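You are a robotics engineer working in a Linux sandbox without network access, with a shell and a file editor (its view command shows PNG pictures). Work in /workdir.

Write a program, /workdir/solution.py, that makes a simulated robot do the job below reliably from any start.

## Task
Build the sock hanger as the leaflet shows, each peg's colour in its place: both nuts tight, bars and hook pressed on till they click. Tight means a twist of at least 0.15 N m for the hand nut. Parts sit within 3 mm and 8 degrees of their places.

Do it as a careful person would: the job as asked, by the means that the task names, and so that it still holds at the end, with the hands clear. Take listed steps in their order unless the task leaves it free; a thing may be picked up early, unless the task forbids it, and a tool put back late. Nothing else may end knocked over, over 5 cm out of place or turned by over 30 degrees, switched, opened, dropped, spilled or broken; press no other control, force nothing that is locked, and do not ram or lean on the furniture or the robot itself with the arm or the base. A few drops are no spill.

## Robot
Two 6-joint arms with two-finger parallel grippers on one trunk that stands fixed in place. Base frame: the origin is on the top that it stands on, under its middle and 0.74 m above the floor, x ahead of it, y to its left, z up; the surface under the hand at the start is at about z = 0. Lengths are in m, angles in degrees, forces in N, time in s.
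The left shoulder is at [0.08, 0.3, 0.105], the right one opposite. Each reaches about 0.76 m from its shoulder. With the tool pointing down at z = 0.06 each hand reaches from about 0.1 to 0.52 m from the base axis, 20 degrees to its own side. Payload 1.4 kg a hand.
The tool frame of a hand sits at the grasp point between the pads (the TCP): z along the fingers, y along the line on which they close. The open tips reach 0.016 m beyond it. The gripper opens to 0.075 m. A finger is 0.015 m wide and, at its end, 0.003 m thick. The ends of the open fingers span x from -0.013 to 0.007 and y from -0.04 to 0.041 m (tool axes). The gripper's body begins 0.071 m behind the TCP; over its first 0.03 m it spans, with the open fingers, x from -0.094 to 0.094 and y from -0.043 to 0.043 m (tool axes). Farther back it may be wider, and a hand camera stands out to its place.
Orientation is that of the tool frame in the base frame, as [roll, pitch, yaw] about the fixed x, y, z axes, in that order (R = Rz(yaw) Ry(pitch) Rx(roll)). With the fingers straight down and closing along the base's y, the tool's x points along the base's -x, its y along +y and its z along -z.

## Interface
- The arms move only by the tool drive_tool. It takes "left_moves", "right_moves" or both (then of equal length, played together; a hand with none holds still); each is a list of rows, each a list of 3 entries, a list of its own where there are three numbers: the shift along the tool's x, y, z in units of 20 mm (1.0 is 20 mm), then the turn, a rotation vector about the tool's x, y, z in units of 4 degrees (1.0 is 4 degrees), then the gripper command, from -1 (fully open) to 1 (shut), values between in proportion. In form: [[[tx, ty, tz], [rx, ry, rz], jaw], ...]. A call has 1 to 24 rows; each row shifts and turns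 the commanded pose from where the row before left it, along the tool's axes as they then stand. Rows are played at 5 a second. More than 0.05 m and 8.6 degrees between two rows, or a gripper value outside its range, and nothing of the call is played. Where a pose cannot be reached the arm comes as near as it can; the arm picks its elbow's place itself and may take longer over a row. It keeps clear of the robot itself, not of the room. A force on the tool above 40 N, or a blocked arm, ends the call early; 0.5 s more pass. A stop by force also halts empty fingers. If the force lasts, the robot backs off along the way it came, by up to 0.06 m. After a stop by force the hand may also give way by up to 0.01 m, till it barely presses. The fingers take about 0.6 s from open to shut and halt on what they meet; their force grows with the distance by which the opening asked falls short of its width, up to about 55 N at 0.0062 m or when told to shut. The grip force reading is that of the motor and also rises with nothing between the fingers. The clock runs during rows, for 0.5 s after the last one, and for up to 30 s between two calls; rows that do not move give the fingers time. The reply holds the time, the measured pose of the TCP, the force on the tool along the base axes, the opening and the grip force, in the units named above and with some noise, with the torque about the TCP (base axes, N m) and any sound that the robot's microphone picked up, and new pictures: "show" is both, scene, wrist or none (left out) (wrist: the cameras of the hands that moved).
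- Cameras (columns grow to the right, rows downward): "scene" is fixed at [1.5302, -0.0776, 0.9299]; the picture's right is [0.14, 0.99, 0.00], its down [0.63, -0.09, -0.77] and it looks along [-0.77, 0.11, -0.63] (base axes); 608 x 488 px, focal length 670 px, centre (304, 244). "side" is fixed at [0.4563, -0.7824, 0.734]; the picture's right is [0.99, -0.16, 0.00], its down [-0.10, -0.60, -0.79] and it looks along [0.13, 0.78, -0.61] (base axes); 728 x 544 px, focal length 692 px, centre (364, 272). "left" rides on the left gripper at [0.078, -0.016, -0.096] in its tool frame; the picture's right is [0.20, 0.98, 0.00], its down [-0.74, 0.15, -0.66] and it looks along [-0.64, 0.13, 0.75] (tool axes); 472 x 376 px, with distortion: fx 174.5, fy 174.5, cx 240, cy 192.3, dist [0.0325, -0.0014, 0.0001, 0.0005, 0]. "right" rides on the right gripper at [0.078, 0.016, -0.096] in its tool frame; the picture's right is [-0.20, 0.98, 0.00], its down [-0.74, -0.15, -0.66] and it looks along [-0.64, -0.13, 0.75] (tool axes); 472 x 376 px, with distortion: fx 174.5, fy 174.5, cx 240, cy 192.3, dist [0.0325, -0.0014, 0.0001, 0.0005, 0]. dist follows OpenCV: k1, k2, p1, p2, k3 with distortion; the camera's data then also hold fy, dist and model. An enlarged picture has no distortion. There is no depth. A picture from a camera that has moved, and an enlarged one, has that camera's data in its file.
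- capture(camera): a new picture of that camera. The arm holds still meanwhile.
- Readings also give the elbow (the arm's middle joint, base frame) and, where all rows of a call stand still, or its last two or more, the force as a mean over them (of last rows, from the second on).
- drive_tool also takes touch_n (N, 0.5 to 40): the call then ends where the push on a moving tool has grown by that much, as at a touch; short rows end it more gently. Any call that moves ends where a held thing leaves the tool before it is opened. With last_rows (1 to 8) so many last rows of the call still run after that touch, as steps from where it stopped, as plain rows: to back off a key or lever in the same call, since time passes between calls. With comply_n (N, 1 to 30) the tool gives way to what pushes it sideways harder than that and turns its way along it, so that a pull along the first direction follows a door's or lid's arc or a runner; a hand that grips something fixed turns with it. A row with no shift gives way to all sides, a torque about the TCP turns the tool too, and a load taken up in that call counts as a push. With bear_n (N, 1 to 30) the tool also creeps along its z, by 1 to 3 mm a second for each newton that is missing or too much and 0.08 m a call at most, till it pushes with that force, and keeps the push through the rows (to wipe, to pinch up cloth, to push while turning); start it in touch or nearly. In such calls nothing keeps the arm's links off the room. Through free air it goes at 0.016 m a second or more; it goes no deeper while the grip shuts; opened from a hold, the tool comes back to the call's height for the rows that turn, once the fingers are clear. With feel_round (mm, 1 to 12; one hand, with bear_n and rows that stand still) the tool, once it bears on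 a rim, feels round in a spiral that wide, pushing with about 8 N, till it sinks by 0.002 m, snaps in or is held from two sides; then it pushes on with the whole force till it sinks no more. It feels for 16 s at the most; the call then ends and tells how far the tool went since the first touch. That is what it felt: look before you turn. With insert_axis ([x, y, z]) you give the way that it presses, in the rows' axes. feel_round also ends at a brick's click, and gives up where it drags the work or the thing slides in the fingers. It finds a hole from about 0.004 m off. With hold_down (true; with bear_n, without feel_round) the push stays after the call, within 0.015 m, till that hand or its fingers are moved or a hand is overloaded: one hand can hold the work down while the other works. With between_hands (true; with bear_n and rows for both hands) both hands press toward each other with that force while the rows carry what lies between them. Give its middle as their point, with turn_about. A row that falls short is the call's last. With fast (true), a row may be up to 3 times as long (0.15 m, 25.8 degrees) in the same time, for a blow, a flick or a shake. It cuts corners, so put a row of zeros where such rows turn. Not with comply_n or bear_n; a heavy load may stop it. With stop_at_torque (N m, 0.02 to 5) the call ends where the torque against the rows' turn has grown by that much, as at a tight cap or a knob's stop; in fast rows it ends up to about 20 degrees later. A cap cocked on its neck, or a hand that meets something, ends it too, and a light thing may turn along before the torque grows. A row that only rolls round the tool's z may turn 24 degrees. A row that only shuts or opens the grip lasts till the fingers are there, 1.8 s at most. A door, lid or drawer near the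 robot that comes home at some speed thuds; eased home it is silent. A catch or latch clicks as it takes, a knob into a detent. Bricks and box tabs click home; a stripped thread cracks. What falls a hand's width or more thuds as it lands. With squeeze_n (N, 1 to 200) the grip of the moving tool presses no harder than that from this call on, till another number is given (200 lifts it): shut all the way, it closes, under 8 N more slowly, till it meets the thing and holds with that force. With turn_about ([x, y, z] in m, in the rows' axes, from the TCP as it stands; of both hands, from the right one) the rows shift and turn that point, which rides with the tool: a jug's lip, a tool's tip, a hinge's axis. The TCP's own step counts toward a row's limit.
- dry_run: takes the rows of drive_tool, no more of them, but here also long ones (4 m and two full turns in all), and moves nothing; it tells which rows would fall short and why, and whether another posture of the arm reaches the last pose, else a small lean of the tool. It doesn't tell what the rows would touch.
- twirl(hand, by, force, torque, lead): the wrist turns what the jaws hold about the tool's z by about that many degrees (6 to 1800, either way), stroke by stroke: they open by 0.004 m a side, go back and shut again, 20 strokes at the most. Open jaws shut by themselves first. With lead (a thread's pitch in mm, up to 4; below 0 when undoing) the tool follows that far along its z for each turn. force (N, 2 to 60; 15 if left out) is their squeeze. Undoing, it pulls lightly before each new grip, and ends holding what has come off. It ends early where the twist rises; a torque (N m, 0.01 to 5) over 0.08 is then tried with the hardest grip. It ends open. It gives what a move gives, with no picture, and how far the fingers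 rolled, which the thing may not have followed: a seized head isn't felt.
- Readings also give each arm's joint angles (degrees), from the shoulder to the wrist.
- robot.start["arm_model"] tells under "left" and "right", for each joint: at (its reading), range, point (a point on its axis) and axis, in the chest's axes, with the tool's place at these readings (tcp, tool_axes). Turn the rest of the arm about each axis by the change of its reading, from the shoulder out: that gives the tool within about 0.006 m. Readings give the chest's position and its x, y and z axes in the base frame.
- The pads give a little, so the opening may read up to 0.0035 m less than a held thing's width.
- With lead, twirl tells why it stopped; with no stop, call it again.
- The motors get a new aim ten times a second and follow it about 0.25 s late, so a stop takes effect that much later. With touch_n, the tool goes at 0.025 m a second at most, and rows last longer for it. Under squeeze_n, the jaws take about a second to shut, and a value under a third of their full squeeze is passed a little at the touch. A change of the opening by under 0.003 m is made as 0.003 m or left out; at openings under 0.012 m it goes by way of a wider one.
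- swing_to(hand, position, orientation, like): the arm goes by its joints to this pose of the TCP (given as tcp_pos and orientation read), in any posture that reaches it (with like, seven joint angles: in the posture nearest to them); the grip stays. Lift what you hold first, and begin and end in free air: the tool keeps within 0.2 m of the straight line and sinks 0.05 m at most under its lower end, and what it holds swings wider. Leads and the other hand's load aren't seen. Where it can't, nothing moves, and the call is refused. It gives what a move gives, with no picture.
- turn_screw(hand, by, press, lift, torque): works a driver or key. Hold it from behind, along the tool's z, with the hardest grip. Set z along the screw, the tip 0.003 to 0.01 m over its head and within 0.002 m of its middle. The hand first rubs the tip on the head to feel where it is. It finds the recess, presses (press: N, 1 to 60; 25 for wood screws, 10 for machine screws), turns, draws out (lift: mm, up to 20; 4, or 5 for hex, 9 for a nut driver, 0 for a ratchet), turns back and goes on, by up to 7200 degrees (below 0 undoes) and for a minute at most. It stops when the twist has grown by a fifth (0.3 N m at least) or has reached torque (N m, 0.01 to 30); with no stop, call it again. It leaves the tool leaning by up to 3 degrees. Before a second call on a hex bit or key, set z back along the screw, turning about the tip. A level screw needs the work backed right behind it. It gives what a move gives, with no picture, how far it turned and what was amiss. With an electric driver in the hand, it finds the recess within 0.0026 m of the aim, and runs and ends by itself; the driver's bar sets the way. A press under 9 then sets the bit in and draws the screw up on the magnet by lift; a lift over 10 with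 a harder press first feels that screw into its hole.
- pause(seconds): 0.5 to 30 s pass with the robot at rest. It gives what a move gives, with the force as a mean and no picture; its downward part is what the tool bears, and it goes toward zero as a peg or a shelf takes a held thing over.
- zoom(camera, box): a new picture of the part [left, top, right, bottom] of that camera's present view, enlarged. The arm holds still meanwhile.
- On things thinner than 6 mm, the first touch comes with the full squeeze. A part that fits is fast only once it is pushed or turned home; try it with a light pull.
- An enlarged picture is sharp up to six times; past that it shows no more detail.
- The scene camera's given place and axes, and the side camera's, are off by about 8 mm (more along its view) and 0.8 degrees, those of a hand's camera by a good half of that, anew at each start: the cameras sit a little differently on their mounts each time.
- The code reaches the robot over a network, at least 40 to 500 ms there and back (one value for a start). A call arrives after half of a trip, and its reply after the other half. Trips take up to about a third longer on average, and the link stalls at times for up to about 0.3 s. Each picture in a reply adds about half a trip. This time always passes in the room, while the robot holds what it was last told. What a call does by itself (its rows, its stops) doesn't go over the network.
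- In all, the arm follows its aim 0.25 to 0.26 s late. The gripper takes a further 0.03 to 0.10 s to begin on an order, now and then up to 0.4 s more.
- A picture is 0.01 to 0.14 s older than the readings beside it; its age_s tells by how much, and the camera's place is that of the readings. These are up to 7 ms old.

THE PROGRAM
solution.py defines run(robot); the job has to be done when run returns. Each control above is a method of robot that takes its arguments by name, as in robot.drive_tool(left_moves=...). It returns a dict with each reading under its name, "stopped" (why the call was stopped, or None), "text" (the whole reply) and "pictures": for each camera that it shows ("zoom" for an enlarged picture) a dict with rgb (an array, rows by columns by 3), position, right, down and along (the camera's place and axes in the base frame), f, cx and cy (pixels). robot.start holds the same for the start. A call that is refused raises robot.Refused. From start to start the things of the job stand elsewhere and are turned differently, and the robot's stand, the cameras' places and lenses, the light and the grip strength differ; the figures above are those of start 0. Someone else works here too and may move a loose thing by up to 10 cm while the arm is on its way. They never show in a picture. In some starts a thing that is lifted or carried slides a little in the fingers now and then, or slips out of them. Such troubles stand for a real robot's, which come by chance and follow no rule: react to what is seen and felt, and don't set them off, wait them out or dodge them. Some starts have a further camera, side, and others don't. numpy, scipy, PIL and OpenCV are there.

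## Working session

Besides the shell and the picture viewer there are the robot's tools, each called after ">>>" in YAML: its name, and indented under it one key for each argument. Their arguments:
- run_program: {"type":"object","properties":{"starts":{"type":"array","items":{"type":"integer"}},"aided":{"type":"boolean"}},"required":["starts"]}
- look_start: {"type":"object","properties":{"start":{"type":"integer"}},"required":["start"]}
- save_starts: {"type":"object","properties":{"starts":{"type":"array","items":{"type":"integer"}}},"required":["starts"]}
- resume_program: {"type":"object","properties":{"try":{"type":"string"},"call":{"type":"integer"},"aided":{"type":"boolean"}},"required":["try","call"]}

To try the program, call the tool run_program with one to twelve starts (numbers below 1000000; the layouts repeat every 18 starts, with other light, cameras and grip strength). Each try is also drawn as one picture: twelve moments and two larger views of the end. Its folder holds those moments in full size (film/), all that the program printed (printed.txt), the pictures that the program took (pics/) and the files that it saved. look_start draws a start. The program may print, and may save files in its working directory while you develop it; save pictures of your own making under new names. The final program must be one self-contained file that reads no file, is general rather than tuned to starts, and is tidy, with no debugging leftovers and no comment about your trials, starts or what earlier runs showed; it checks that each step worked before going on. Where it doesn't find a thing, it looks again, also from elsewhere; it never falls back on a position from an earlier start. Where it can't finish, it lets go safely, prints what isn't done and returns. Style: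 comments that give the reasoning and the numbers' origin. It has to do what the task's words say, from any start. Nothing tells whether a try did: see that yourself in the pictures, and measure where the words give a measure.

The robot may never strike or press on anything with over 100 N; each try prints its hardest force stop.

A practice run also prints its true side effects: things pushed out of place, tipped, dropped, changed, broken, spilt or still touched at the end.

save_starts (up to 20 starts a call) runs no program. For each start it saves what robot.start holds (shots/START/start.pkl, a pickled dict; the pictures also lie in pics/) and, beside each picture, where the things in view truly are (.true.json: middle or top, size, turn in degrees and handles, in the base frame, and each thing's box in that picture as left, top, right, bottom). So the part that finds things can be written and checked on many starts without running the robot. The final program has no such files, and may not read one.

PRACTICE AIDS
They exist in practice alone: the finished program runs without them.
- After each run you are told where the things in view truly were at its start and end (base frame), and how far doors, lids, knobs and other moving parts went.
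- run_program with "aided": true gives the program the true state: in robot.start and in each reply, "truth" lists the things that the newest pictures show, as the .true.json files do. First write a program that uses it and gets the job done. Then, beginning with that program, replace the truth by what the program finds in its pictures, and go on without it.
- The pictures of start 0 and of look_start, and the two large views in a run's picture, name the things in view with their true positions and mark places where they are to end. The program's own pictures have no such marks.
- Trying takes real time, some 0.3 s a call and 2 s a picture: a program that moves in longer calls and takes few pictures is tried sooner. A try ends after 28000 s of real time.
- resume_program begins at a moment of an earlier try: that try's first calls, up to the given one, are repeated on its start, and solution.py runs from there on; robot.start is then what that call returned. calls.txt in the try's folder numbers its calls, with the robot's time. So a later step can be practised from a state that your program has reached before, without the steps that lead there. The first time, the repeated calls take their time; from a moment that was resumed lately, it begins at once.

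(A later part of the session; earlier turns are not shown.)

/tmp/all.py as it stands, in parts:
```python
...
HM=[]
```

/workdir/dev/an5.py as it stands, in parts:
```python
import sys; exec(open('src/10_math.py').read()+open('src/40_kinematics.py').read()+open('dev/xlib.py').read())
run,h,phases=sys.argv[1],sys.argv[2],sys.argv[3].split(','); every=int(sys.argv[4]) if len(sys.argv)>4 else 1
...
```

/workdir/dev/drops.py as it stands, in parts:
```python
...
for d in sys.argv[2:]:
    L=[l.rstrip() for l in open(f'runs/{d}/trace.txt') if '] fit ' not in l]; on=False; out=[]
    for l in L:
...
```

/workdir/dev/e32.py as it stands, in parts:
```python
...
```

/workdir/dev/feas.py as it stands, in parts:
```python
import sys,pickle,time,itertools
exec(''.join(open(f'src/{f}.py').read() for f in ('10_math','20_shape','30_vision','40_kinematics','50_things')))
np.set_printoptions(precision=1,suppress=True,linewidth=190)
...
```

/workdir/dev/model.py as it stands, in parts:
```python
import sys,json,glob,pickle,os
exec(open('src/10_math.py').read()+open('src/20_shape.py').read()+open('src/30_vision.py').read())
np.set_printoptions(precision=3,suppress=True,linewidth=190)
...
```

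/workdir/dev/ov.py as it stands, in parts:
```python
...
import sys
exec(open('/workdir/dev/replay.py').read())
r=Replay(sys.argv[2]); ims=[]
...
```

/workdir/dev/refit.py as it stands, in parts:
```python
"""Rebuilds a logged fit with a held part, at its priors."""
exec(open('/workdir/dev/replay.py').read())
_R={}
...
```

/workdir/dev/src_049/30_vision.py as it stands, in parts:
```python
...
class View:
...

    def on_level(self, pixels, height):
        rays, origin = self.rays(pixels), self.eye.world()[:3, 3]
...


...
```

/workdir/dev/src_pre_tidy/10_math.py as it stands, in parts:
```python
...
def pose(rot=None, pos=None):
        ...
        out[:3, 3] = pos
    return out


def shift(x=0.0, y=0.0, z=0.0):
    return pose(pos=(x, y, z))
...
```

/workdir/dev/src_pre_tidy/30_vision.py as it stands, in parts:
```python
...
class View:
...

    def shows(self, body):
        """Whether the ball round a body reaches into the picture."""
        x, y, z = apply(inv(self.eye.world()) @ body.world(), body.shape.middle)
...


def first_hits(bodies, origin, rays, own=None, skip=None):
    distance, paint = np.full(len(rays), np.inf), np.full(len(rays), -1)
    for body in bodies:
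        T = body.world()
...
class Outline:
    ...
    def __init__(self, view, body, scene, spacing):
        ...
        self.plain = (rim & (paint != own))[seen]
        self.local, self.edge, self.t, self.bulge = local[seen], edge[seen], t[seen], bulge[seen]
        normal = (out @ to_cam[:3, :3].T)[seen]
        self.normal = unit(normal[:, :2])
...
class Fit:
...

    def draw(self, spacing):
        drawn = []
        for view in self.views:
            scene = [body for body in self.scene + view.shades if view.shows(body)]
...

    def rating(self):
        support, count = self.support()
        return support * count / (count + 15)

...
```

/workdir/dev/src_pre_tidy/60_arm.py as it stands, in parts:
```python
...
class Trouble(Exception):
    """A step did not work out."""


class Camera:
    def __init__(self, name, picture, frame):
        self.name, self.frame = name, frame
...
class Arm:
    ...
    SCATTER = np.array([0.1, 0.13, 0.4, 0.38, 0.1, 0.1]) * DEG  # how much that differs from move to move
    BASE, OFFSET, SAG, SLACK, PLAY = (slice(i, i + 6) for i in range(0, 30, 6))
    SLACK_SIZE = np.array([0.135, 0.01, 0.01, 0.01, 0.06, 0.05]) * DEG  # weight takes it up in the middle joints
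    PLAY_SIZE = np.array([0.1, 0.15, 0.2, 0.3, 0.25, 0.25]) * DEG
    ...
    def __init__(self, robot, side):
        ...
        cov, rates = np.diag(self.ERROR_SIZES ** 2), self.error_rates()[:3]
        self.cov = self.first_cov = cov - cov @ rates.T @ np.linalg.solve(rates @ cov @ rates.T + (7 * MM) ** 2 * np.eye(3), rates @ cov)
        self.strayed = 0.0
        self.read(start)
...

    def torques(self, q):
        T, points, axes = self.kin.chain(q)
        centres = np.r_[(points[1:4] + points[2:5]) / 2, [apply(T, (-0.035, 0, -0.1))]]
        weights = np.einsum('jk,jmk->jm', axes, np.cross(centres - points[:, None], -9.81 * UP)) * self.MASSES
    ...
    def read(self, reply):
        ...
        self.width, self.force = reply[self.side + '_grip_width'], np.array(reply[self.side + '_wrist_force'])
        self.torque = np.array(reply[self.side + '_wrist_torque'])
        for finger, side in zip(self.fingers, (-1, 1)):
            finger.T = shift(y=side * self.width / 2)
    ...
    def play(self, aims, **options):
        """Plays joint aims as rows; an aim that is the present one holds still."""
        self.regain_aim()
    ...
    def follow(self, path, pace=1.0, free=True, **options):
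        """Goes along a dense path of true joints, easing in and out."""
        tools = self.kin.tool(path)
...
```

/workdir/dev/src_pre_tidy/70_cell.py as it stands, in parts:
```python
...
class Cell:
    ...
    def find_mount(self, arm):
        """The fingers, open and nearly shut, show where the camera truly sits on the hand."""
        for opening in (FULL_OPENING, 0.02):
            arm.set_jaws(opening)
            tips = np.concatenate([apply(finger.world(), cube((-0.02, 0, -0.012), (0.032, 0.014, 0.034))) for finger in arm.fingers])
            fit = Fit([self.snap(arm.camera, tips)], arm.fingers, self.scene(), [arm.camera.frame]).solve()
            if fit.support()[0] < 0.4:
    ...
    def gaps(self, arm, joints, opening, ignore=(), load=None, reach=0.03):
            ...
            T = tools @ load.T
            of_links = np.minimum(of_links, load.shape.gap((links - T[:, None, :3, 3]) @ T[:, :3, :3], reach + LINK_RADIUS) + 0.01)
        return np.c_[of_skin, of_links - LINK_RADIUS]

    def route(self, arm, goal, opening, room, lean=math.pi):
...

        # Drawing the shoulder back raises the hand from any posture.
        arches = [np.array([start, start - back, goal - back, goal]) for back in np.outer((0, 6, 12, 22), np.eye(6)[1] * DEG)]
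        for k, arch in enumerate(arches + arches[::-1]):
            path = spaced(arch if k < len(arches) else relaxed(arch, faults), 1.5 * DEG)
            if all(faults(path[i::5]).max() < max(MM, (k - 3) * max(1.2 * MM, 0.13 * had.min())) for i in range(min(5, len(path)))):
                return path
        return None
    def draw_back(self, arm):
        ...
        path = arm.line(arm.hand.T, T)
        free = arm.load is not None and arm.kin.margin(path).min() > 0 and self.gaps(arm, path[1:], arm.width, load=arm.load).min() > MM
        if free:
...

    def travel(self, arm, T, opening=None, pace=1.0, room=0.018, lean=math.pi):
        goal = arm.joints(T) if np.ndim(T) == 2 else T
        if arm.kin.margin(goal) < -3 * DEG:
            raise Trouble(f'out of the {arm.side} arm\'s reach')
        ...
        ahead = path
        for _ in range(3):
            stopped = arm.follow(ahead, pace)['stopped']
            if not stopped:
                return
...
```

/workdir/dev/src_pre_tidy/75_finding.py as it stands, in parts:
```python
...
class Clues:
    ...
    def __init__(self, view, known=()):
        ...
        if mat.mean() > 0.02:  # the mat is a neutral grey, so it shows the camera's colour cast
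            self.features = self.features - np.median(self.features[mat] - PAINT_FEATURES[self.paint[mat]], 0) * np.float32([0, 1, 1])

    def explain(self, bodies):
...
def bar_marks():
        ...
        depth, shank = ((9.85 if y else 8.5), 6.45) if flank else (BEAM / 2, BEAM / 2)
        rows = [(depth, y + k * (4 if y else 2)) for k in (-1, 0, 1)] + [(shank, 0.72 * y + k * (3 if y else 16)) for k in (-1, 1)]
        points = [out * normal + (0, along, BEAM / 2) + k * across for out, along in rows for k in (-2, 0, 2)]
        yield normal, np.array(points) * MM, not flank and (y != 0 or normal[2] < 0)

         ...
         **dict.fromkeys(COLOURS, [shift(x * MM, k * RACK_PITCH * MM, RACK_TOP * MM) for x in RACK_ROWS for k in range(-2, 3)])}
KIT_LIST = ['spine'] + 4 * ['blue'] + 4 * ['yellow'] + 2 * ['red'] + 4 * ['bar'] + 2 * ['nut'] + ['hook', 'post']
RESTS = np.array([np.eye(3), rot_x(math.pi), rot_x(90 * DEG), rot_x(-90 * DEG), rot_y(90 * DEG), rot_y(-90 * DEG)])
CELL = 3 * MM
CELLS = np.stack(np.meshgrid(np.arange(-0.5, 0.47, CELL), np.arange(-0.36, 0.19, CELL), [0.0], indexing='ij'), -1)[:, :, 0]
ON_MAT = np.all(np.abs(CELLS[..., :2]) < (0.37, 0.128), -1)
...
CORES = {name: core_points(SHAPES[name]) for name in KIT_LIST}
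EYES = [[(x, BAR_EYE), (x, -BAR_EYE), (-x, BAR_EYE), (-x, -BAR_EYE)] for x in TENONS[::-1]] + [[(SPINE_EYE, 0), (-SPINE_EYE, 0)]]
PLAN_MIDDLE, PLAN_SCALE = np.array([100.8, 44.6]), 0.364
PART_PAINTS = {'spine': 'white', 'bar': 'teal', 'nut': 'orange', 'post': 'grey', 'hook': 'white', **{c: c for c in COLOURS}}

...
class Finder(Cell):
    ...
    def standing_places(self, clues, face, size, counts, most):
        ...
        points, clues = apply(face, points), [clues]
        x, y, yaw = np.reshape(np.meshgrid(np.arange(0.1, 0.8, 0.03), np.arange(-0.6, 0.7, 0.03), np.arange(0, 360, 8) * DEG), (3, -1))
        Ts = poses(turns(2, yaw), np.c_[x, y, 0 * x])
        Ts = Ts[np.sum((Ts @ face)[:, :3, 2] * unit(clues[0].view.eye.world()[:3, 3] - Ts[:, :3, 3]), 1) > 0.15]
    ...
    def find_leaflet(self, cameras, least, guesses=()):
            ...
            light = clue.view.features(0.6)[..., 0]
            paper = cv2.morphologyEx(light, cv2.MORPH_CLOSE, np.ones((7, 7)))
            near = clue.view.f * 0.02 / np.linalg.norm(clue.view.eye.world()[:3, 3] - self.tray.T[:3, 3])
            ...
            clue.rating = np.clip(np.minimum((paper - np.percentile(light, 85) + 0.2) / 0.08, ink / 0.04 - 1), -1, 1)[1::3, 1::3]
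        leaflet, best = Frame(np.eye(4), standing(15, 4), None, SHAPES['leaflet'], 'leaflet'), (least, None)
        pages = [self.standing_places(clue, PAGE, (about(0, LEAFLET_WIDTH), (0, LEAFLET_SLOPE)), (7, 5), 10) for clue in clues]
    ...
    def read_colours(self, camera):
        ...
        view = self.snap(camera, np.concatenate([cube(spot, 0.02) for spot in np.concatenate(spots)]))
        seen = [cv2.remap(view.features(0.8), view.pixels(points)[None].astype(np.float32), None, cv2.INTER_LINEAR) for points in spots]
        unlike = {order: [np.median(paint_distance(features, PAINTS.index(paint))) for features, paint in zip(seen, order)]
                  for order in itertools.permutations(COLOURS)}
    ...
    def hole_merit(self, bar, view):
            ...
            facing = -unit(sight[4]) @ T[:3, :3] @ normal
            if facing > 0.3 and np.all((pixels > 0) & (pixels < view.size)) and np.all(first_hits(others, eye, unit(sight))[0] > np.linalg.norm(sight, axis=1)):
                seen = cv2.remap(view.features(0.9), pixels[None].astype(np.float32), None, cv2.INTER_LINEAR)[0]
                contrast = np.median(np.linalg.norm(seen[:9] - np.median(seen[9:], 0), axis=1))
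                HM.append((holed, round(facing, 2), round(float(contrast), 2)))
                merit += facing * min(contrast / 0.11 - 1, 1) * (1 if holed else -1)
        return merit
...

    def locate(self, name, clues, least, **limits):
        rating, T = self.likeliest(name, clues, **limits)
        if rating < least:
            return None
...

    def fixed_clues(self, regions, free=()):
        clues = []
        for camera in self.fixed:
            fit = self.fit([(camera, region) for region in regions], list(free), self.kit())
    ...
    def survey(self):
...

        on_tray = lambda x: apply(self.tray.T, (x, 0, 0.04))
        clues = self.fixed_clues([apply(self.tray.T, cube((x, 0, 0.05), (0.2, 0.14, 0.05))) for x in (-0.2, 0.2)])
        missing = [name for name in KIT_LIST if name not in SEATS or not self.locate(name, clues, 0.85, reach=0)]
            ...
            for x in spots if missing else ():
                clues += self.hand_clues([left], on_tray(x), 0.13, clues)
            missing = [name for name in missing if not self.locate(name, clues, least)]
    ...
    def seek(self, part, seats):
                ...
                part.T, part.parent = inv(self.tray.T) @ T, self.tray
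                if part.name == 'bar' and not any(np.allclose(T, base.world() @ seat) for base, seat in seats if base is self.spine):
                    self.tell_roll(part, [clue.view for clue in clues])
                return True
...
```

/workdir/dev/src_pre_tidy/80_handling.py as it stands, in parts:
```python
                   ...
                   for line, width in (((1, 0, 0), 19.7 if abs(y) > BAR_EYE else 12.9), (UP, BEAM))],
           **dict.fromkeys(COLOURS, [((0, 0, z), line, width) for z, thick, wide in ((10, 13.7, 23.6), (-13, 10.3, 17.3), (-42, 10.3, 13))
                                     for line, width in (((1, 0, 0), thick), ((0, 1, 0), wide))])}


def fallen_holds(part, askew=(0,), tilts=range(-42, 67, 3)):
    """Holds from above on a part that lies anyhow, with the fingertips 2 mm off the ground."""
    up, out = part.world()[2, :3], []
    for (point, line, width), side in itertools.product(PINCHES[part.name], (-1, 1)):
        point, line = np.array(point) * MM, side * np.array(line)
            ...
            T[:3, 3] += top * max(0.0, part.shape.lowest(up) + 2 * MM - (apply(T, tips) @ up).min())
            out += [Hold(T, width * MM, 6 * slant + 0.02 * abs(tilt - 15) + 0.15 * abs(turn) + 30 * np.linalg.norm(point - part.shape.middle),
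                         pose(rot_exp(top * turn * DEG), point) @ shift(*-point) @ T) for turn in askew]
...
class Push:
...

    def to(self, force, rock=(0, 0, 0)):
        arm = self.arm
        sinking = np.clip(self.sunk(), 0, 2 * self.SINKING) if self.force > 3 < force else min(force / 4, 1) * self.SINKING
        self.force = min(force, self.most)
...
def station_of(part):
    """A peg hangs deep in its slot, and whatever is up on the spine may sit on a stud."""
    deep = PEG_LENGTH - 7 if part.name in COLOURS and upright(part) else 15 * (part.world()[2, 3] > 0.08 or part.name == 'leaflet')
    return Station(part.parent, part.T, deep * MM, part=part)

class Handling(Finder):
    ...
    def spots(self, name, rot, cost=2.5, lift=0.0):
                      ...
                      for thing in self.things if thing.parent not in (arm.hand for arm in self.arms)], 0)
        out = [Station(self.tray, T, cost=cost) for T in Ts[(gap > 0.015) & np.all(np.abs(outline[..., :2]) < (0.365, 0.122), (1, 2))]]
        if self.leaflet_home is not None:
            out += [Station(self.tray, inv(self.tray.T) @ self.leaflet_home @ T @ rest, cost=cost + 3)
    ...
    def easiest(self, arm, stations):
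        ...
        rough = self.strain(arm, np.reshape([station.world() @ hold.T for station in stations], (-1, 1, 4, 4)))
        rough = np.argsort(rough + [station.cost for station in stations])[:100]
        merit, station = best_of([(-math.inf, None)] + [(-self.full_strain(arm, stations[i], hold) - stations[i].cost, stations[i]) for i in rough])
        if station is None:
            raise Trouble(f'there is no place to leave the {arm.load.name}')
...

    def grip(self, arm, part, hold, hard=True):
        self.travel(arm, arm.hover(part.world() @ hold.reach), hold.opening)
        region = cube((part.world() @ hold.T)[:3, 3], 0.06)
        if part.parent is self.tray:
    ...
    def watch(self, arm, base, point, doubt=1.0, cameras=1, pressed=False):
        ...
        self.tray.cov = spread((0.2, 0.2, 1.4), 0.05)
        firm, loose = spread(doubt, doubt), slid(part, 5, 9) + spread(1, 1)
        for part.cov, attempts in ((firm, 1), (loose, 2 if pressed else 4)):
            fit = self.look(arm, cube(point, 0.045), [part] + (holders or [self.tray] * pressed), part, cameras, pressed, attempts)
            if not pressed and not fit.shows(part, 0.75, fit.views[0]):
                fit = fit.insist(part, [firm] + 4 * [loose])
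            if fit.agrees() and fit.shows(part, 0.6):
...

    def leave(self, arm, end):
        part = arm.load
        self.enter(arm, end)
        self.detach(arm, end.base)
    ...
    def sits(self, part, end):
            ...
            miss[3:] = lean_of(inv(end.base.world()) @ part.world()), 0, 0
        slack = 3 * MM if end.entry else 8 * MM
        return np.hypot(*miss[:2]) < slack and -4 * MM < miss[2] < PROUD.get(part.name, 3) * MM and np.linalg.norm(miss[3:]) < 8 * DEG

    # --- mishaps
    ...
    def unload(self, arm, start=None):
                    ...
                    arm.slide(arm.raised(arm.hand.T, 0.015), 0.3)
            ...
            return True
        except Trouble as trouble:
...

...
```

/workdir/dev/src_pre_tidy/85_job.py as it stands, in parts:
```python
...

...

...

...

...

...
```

```bash
cd /workdir; python3 - <<'E'
import sys
sys.path.insert(0,'/workdir/dev'); from ed import Ed
e=Ed('src/10_math.py')
e.s='''"""Builds the sock hanger that the leaflet shows.

The arms are soft and their readings are off by more than the parts' play, so nothing is placed by the
readings alone. Each thing has a shape, which is fitted to the edges in the cameras' pictures; the same fits
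calibrate the cameras and the arms. A part is looked at before it is gripped, over its place, while it goes
in and after it is let go. Whatever isn't where it should be is sought anew and brought again.

From the top down: poses, shapes, fitting, kinematics, the things, the arms, the workplace, finding things,
taking and placing, and the job. Lengths are in m and angles in radians, unless a comment or a name says
otherwise. Costs only rank the ways to do a thing: about 1 is easy, and 10 is at the end of an arm's reach.
"""

'''+e.s
e.rep("\n\n\n# ----"," \n\n\n# ----",1).rep(" \n\n\n# ----","\n\n\n# ----")
e.save()

e=Ed('src/30_vision.py')
e.rep('''    def on_level''','''    def on_level''',0)
e.rep('''def first_hits(bodies, origin, rays, own=None, skip=None):
''','''def first_hits(bodies, origin, rays, own=None, skip=None):
    """Distance to, and paint of, what each ray meets first; of the body `own`, each ray skips one solid."""
''')
e.rep('''    def shows(self, body):
        """Whether the ball''','''    def colours(self, points, blur):
        return cv2.remap(self.features(blur), self.pixels(points)[None].astype(np.float32), None, cv2.INTER_LINEAR)[0]

    def shows(self, body):
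        """Whether the ball''')
e.rep('''    def draw(self, spacing):
''','''    def draw(self, spacing):
        """Lays out the outlines, with their points so many pixels apart. Returns whether any is in view."""
''')
e.rep('''    def rating(self):
''','''    def rating(self):
        """The support, less for few points, which can match by chance."""
''')
e.save()

e=Ed('src/60_arm.py')
e.rep('''        self.cov = self.first_cov = cov - cov @ rates.T @ np.linalg.solve(rates @ cov @ rates.T + (7 * MM) ** 2 * np.eye(3), rates @ cov)
''','''        at_tips = rates @ cov @ rates.T + (7 * MM) ** 2 * np.eye(3)
        self.cov = self.first_cov = cov - cov @ rates.T @ np.linalg.solve(at_tips, rates @ cov)
''')
e.rep('''        self.torque = np.array(reply[self.side + '_wrist_torque'])
''','')
e.rep('''    BASE, OFFSET, SAG, SLACK, PLAY = (slice(i, i + 6) for i in range(0, 30, 6))
''','''    # The errors that the pictures reveal: the base's pose and, for each joint, its offset, its sag for each N m,
    # its gear's slack, and what is left over near one posture. Their sizes are from fits of the hand to pictures.
    BASE, OFFSET, SAG, SLACK, PLAY = (slice(i, i + 6) for i in range(0, 30, 6))
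''')
e.rep('''    def torques(self, q):
''','''    def torques(self, q):
        """What the arm's weight and the outer force put on each joint."""
''')
e.rep('''        """Plays joint aims as rows; an aim that is the present one holds still."""''','''        """Plays joint aims as rows, halving steps that are too long for one; the present aim holds still."""''')
e.rep('''        """Goes along a dense path of true joints, easing in and out."""''','''        """Goes along a dense path of true joints, easing in and out; at pace 1, a row is 3/4 of the longest allowed.
        Only a `free` move, which touches nothing, shows how far the joints trail."""''')
e.save()

e=Ed('src/70_cell.py')
e.rep('''        for opening in (FULL_OPENING, 0.02):
            arm.set_jaws(opening)
            tips = np.concatenate([apply(finger.world(), cube((-0.02, 0, -0.012), (0.032, 0.014, 0.034))) for finger in arm.fingers])
''','''        tip = cube((-0.02, 0, -0.012), (0.032, 0.014, 0.034))
        for opening in (FULL_OPENING, 0.02):
            arm.set_jaws(opening)
            tips = np.concatenate([apply(finger.world(), tip) for finger in arm.fingers])
''')
e.rep('''            of_links = np.minimum(of_links, load.shape.gap((links - T[:, None, :3, 3]) @ T[:, :3, :3], reach + LINK_RADIUS) + 0.01)
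''','''            to_load = load.shape.gap((links - T[:, None, :3, 3]) @ T[:, :3, :3], reach + LINK_RADIUS)
            of_links = np.minimum(of_links, to_load + 0.01)
''')
e.rep('''        # Drawing the shoulder back raises the hand from any posture.
''','''        # Drawing the shoulder back raises the hand from any posture. Plain arches come first, then bent
        # ones, which may miss the demands by a little more each time.
''')
e.rep('''            if all(faults(path[i::5]).max() < max(MM, (k - 3) * max(1.2 * MM, 0.13 * had.min())) for i in range(min(5, len(path)))):
''','''            allowed = max(MM, (k - 3) * max(1.2 * MM, 0.13 * had.min()))
            if all(faults(path[i::5]).max() < allowed for i in range(min(5, len(path)))):
''')
e.between("        free = arm.load is not None and arm.kin.margin(path)","    def travel(",'''        if arm.load is None or arm.kin.margin(path).min() <= 0 or self.gaps(arm, path[1:], arm.width, load=arm.load).min() <= MM:
            return False
        arm.slide(T, 0.4)
        return True

''')
e.rep('''    def travel(self, arm, T, opening=None, pace=1.0, room=0.018, lean=math.pi):
''','''    def travel(self, arm, T, opening=None, pace=1.0, room=0.018, lean=math.pi):
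        """Goes round things to a tool pose or a posture. The room allows for an arm that cuts corners."""
''')
e.save()

e=Ed('src/75_finding.py')
e.rep('''            self.features = self.features - np.median(self.features[mat] - PAINT_FEATURES[self.paint[mat]], 0) * np.float32([0, 1, 1])
''','''            cast = np.median(self.features[mat] - PAINT_FEATURES[self.paint[mat]], 0)
            self.features = self.features - cast * np.float32([0, 1, 1])
''')
e.rep('''        rows = [(depth, y + k * (4 if y else 2)) for k in (-1, 0, 1)] + [(shank, 0.72 * y + k * (3 if y else 16)) for k in (-1, 1)]
''','''        rows = [(depth, y + k * (4 if y else 2)) for k in (-1, 0, 1)]
        rows += [(shank, 0.72 * y + k * (3 if y else 16)) for k in (-1, 1)]
''')
e.rep('''        x, y, yaw = np.reshape(np.meshgrid(np.arange(0.1, 0.8, 0.03), np.arange(-0.6, 0.7, 0.03), np.arange(0, 360, 8) * DEG), (3, -1))
''','''        grid = np.meshgrid(np.arange(0.1, 0.8, 0.03), np.arange(-0.6, 0.7, 0.03), np.arange(0, 360, 8) * DEG)
        x, y, yaw = np.reshape(grid, (3, -1))
''')
e.between("            paper = cv2.morphologyEx(","        leaflet, best = Frame(",'''            paper, bright = cv2.morphologyEx(light, cv2.MORPH_CLOSE, np.ones((7, 7))), np.percentile(light, 85)
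            near = clue.view.f * 0.02 / np.linalg.norm(clue.view.eye.world()[:3, 3] - self.tray.T[:3, 3])
            ink = cv2.GaussianBlur(((paper - light > 0.06) & (paper > bright - 0.15)).astype(np.float32), (0, 0), near)
            clue.rating = np.clip(np.minimum((paper - bright + 0.2) / 0.08, ink / 0.04 - 1), -1, 1)[1::3, 1::3]
''')
e.rep('''        seen = [cv2.remap(view.features(0.8), view.pixels(points)[None].astype(np.float32), None, cv2.INTER_LINEAR) for points in spots]
''','''        seen = [view.colours(points, 0.8) for points in spots]
''')
e.between("            if facing > 0.3 and np.all((pixels","                contrast =",'''            inside = facing > 0.3 and np.all((pixels > 0) & (pixels < view.size))
            if inside and np.all(first_hits(others, eye, unit(sight))[0] > np.linalg.norm(sight, axis=1)):
                seen = view.colours(apply(T, points), 0.9)
''')
e.rep("                HM.append((holed, round(facing, 2), round(float(contrast), 2)))\n","")
e.rep('''                if part.name == 'bar' and not any(np.allclose(T, base.world() @ seat) for base, seat in seats if base is self.spine):
''','''                mounted = any(np.allclose(T, base.world() @ seat) for base, seat in seats if base is self.spine)
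                if part.name == 'bar' and not mounted:
''')
e.rep("        on_tray = lambda x: apply(self.tray.T, (x, 0, 0.04))\n","        # Parts in the holders show well from afar; the others are sought from ever more sides.\n")
e.rep("self.hand_clues([left], on_tray(x), 0.13, clues)","self.hand_clues([left], apply(self.tray.T, (x, 0, 0.04)), 0.13, clues)")
e.rep('''KIT_LIST = ''','''# The leaflet's list of parts, with the plainest to see first.
KIT_LIST = ''')
e.rep('''CELL = 3 * MM
''','''CELL = 3 * MM  # the grid over the tray and the table round it, on which loose parts are sought
''')
e.rep("PLAN_MIDDLE, PLAN_SCALE = np.array([100.8, 44.6]), 0.364\n","PLAN_MIDDLE, PLAN_SCALE = np.array([100.8, 44.6]), 0.364  # the leaflet's view from above, measured on its page (mm)\n")
e.rep("EYES = [[","# The eyes (mm, on the spine) of the outer bars, the inner bars and the spine: the order of the leaflet's steps.\nEYES = [[")
e.rep('''    def locate(self, name, clues, least, **limits):
''','''    def locate(self, name, clues, least, **limits):
        """Adds a part of this kind to the known things, if the views show one well enough."""
''')
e.rep('''    def fixed_clues(self, regions, free=()):
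''','''    def fixed_clues(self, regions, free=()):
        """Views of some regions by each fixed camera, which the known things in them calibrate."""
''')
e.save()

e=Ed('src/80_handling.py')
e.between("           **dict.fromkeys(COLOURS, [((0, 0, z)","\n\n\ndef fallen_holds",'''           **dict.fromkeys(COLOURS, [((0, 0, z), line, width)
                                     for z, thick, wide in ((10, 13.7, 23.6), (-13, 10.3, 17.3), (-42, 10.3, 13))
                                     for line, width in (((1, 0, 0), thick), ((0, 1, 0), wide))])}''')
e.between("            out += [Hold(T, width * MM, 6 * slant","    return out\n\n\nNUT_OPENING",'''            cost = 6 * slant + 0.02 * abs(tilt - 15) + 30 * np.linalg.norm(point - part.shape.middle)
            out += [Hold(T, width * MM, cost + 0.15 * abs(turn), pose(rot_exp(top * turn * DEG), point) @ shift(*-point) @ T)
                    for turn in askew]
''')
e.between("    deep = PEG_LENGTH - 7 if","    return Station(part.parent, part.T, deep",'''    if part.name in COLOURS and upright(part):
        deep = PEG_LENGTH - 7
    else:
        deep = 15 * (part.world()[2, 3] > 0.08 or part.name == 'leaflet')
''')
e.rep('''        out = [Station(self.tray, T, cost=cost) for T in Ts[(gap > 0.015) & np.all(np.abs(outline[..., :2]) < (0.365, 0.122), (1, 2))]]
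''','''        on_mat = np.all(np.abs(outline[..., :2]) < (0.365, 0.122), (1, 2))
        out = [Station(self.tray, T, cost=cost) for T in Ts[(gap > 0.015) & on_mat]]
''')
e.between("        rough = np.argsort(rough +","        if station is None:",'''        likely = [stations[i] for i in np.argsort(rough + [station.cost for station in stations])[:100]]
        _, station = best_of([(-math.inf, None)] + [(-self.full_strain(arm, each, hold) - each.cost, each) for each in likely])
''')
e.between("        firm, loose = spread(doubt","            if not pressed and not fit.shows",'''        firm, loose = spread(doubt, doubt), slid(part, 5, 9) + spread(1, 1)
        free = [part] + (holders or [self.tray] * pressed)
        for part.cov, attempts in ((firm, 1), (loose, 2 if pressed else 4)):
            fit = self.look(arm, cube(point, 0.045), free, part, cameras, pressed, attempts)
''')
e.rep('''        return np.hypot(*miss[:2]) < slack and -4 * MM < miss[2] < PROUD.get(part.name, 3) * MM and np.linalg.norm(miss[3:]) < 8 * DEG
''','''        level = -4 * MM < miss[2] < PROUD.get(part.name, 3) * MM
        return level and np.hypot(*miss[:2]) < slack and np.linalg.norm(miss[3:]) < 8 * DEG
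''')
e.rep("slack = 3 * MM if end.entry else 8 * MM\n","slack = 3 * MM if end.entry else 8 * MM  # the task allows 3 mm and 8 degrees; on the mat it matters less\n")
e.rep('''            self.leave(arm, self.easiest(arm, [station for station in back if lean_of(station.goal) < DEG] + self.relays(part.name)))
''','''            level = [station for station in back if lean_of(station.goal) < DEG]
            self.leave(arm, self.easiest(arm, level + self.relays(part.name)))
''')
e.rep('''        seats = [(end.base, shift(z=height * MM) @ end.goal) for end in self.ends[part] for height in range(PROUD.get(part.name, 1))]
''','''        heights = np.arange(PROUD.get(part.name, 1)) * MM
        seats = [(end.base, shift(z=height) @ end.goal) for end in self.ends[part] for height in heights]
''')
e.rep('''                free[free] = self.gaps(arm, joints[free], NUT_OPENING, [nut] + self.other(arm).bodies(), reach=0.012).min(1) > 4 * MM
''','''                gaps = self.gaps(arm, joints[free], NUT_OPENING, [nut] + self.other(arm).bodies(), reach=0.012)
                free[free] = gaps.min(1) > 4 * MM
''')
e.rep("arm.width, arm.torque, reply['stopped']","arm.width, reply['stopped']")
e.rep("        if abs(arm.width - 0.0205) > 2.5 * MM:\n","        if abs(arm.width - 0.0205) > 2.5 * MM:  # its head is 22 mm wide, and the pads give\n")
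e.rep('''    def grip(self, arm, part, hold, hard=True):
''','''    def grip(self, arm, part, hold, hard=True):
        """The part is found again from just above it, as it may have been moved meanwhile."""
''')
e.rep('''    def leave(self, arm, end):
''','''    def leave(self, arm, end):
        """Sets the load in its place, lets it go and looks at it."""
''')
e.rep('''    def to(self, force, rock=(0, 0, 0)):
''','''    def to(self, force, rock=(0, 0, 0)):
        """Pushes with this force (N), leaning by a rotation vector, and listens for the click."""
''')
e.rep("for force in (1.5, 4):\n","for force in (1.5, 4):  # both arms sink the tray together, by steps\n")
e.save()

e=Ed('src/85_job.py')
e.between("    def give_up(self):","    def steps(self)",'''    def give_up(self):
        """Leaves things as tidy as they can be left; one failure doesn't keep it from the rest."""
        for arm in self.arms:
            with contextlib.suppress(Exception):
                if arm.load is not None:
                    self.unload(arm)
        with contextlib.suppress(Exception):
            if self.leaflet_home is not None:
                self.return_leaflet()
        with contextlib.suppress(Exception):
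            self.clear_hands()

''')
e.save()
E
grep -n "print(" src/*.py; sed -n '/def put_bars/,/def press_home/p' src/85_job.py
```

```text
src/75_finding.py:413:            print(trouble)
src/80_handling.py:529:            print(trouble)
src/80_handling.py:567:                print(trouble)
src/85_job.py:102:                print(trouble)
src/85_job.py:161:                print(trouble)
src/85_job.py:217:                print(trouble)
src/85_job.py:289:        print('The hanger is built.')
src/85_job.py:291:        print(f'Stopped, as {trouble}. Not done:', ', '.join(what for what, _ in steps))
    def put_bars(self):
        clues = []
        for x in (-0.02, 0.2):
            clues += self.hand_clues(self.arms[1:], apply(self.tray.T, (x, 0, 0.05)), 0.13, clues)
        self.bars = [self.bring(self.named('bar', self.tray), stations(self.spine, places(x, 0, 0), TENON_HEIGHT, [3]))
                     for x in (-TENONS[1], -TENONS[0], TENONS[0], TENONS[1])]

    def press_home(self, team):
```

```bash
cd /workdir; python3 - <<'E'
import sys,re
sys.path.insert(0,'/workdir/dev'); from ed import Ed
for f in ('75_finding','80_handling','85_job'):
    e=Ed(f'src/{f}.py'); e.s=e.s.replace('print(trouble)','trouble.report()'); e.save()
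e=Ed('src/60_arm.py')
e.rep('''    """A step did not work out."""
''','''    """A step did not work out."""

    def report(self):
        print(f'Trying again, as {self}.')
''')
e.save()
e=Ed('src/85_job.py')
e.rep('''    def put_bars(self):
''','''    def put_bars(self):
        """Two looks at the tray calibrate the right arm first. Then the bars go on from the far end."""
''')
e.rep('''    def press_home(self, team):
''','''    def press_home(self, team):
        """Presses till each part has clicked, each time in a stronger hold, and looks at them."""
''')
e.rep('''    def put_pegs(self, group):
''','''    def put_pegs(self, group):
        """A peg hangs in its eye by its head, so it can be let go a few millimetres above its place."""
''')
e.rep('''    def carry_leaflet(self, arm, hold, goal):
''','''    def carry_leaflet(self, arm, hold, goal):
        """It is carried slowly and nearly upright, as it hangs from the grip by a long lever."""
''')
e.rep('''    def move_leaflet(self, goals):
''','''    def move_leaflet(self, goals):
        """Brings it to one of the goals, the first if it can be; the limits are well inside the task's 5 cm and 30 degrees."""
''')
e.rep('''        to_go, stops, squeeze = (nut.T[2, 3] / MM - PLATE - 0.3) * 2 * math.pi, '', 40  # the pitch is 1 mm
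''','''        to_go, stops, squeeze = (nut.T[2, 3] / MM - PLATE - 0.3) * 2 * math.pi, [], 40  # the pitch is 1 mm
''')
e.rep("stops += 'x' if stopped else '-'\n","stops.append(stopped)\n")
e.rep("if stops.endswith('xx') or stops.count('x') == 3:\n                        return self.fast.add(nut)\n","if stops[-2:] == [True, True] or sum(stops) == 3:  # a single stop could be the joints' friction\n                        self.fast.add(nut)\n                        return\n")
e.save()
E
cat > dev/build.sh <<'E'
#!/bin/bash
# build.sh [experiment.py [checkpoint.pkl]]
cd /workdir
if [ -n "$1" ]; then cat src/*.py dev/hooks.py "$1" > solution.py; else cat src/*.py | grep -v '^\s*say(' > solution.py; fi
if [ -n "$2" ]; then echo "CHECKPOINT='$(base64 -w0 $2)'" >> solution.py; fi
E
cat > dev/lint.py <<'E'
"""Unused and undefined names in solution.py."""
import ast,builtins,collections,re
src=open('/workdir/solution.py').read(); tree=ast.parse(src)
loads=collections.Counter(n.id for n in ast.walk(tree) if isinstance(n,ast.Name) and isinstance(n.ctx,ast.Load))
attrs=collections.Counter(n.attr for n in ast.walk(tree) if isinstance(n,ast.Attribute) and isinstance(n.ctx,ast.Load))
G={}; exec(compile(src,'s','exec'),G)
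for k in G:
    if not k.startswith('__') and not loads[k] and k!='run': print('unused global',k)
for n in ast.walk(tree):
    if isinstance(n,ast.ClassDef):
        for f in n.body:
            if isinstance(f,ast.FunctionDef) and not f.name.startswith('__') and not attrs[f.name]: print('unused method',n.name,f.name)
    if isinstance(n,ast.Attribute) and isinstance(n.ctx,ast.Store) and not attrs[n.attr]: print('unused attr',n.attr,n.lineno)
tops=[f for n in tree.body for f in ([n] if isinstance(n,ast.FunctionDef) else n.body if isinstance(n,ast.ClassDef) else []) if isinstance(f,ast.FunctionDef)]
for f in tops:
    st={n.id for n in ast.walk(f) if isinstance(n,ast.Name) and isinstance(n.ctx,ast.Store)}|{a.arg for a in ast.walk(f) if isinstance(a,ast.arg)}
    df={n.name for n in ast.walk(f) if isinstance(n,(ast.FunctionDef,ast.ExceptHandler)) and n is not f}
    ld={n.id for n in ast.walk(f) if isinstance(n,ast.Name) and isinstance(n.ctx,ast.Load)}
    for k in st-ld-{'_','self'}: print('unused local',f.name,k)
    for k in ld-st-df-set(G)-set(dir(builtins)): print('UNDEFINED',f.name,k)
L=src.split('\n')
for i,l in enumerate(L):
    if len(l)>130: print('long',i+1,len(l))
    if l!=l.rstrip(): print('trailing',i+1)
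    if l.startswith('# -----') and (L[i-1] or L[i-2] or not L[i-3]): print('blank lines before',i+1)
print(len(L),'lines')
E
dev/build.sh; python3 dev/lint.py
```

```text
unused attr edge 384
unused attr t 384
unused attr bulge 384
unused local move_leaflet attempt
unused local put_nut attempt
blank lines before 112
blank lines before 592
2831 lines
```

```bash
cd /workdir; export OMP_NUM_THREADS=1 OPENBLAS_NUM_THREADS=1; grep -n "\.edge\b\|\.bulge\|o\.t\b" dev/hooks.py dev/ov.py dev/replay.py; python3 - <<'E'
import sys,re,glob
sys.path.insert(0,'/workdir/dev'); from ed import Ed
e=Ed('src/30_vision.py')
e.rep("        self.local, self.edge, self.t, self.bulge = local[seen], edge[seen], t[seen], bulge[seen]\n","        self.local = local[seen]\n"); e.save()
e=Ed('src/85_job.py')
e.rep("for attempt in range(6):\n            way","for _ in range(6):\n            way")
e.rep("for attempt in range(3):\n            try:\n                self.tighten","for _ in range(3):\n            try:\n                self.tighten"); e.save()
for i,f in enumerate(sorted(glob.glob('src/*.py'))):
    s=open(f).read().strip('\n')+'\n'; open(f,'w').write(('\n\n' if i else '')+s)
E
dev/build.sh; python3 dev/lint.py; cat > /tmp/rg.py <<'E'
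import sys
exec(open('/workdir/dev/replay.py').read())
run=sys.argv[1]
r=Replay(run); rb=Spy(r); c=Job(rb); rb.cell=c
try: stages(c,None,'parked')
except End as e: print('END',e)
old=[l for l in open('runs/'+run+'/trace.txt').read().split('\n')]
import re
f=lambda l:re.sub(r'cpu ?[0-9.]+','',l)
same=0
for a,b in zip([l for l in old if 'cpu' not in l or 'fit' in l],[l for l in LINES if 'cpu' not in l or 'fit' in l]):
    if f(a)!=f(b): print('DIFF',same,'\n',a,'\n',b); break
    same+=1
print(same,len(LINES))
E
(python3 /tmp/rg.py 049_start57 > /tmp/rg1.txt 2>&1 &) ; dev/build.sh dev/e25.py; python3 dev/mock.py 2 | tail -2; cat /tmp/rg1.txt; rm -f /workdir/cp_*.pkl
```

```text
2829 lines
[685 723s] cpu 1
mock ok: calls 685 pictures 282 time 724 cpu 140.2
END diverged at 45: logged zoom scene, asked drive_tool None
DIFF 151 
 [30 35s] checkpoint ready 
 [31 35s] colours ('blue', 'yellow', 'red') [0.93 0.84 1.85] [8.06 6.57 1.85]
151 160
```

```bash
cd /workdir; dev/build.sh dev/e32.py; python3 -c "compile(open('solution.py').read(),'s','exec')"; rm -rf dev/src_pre_tidy; cp -r src dev/src_054
```

```text
(no output)
```

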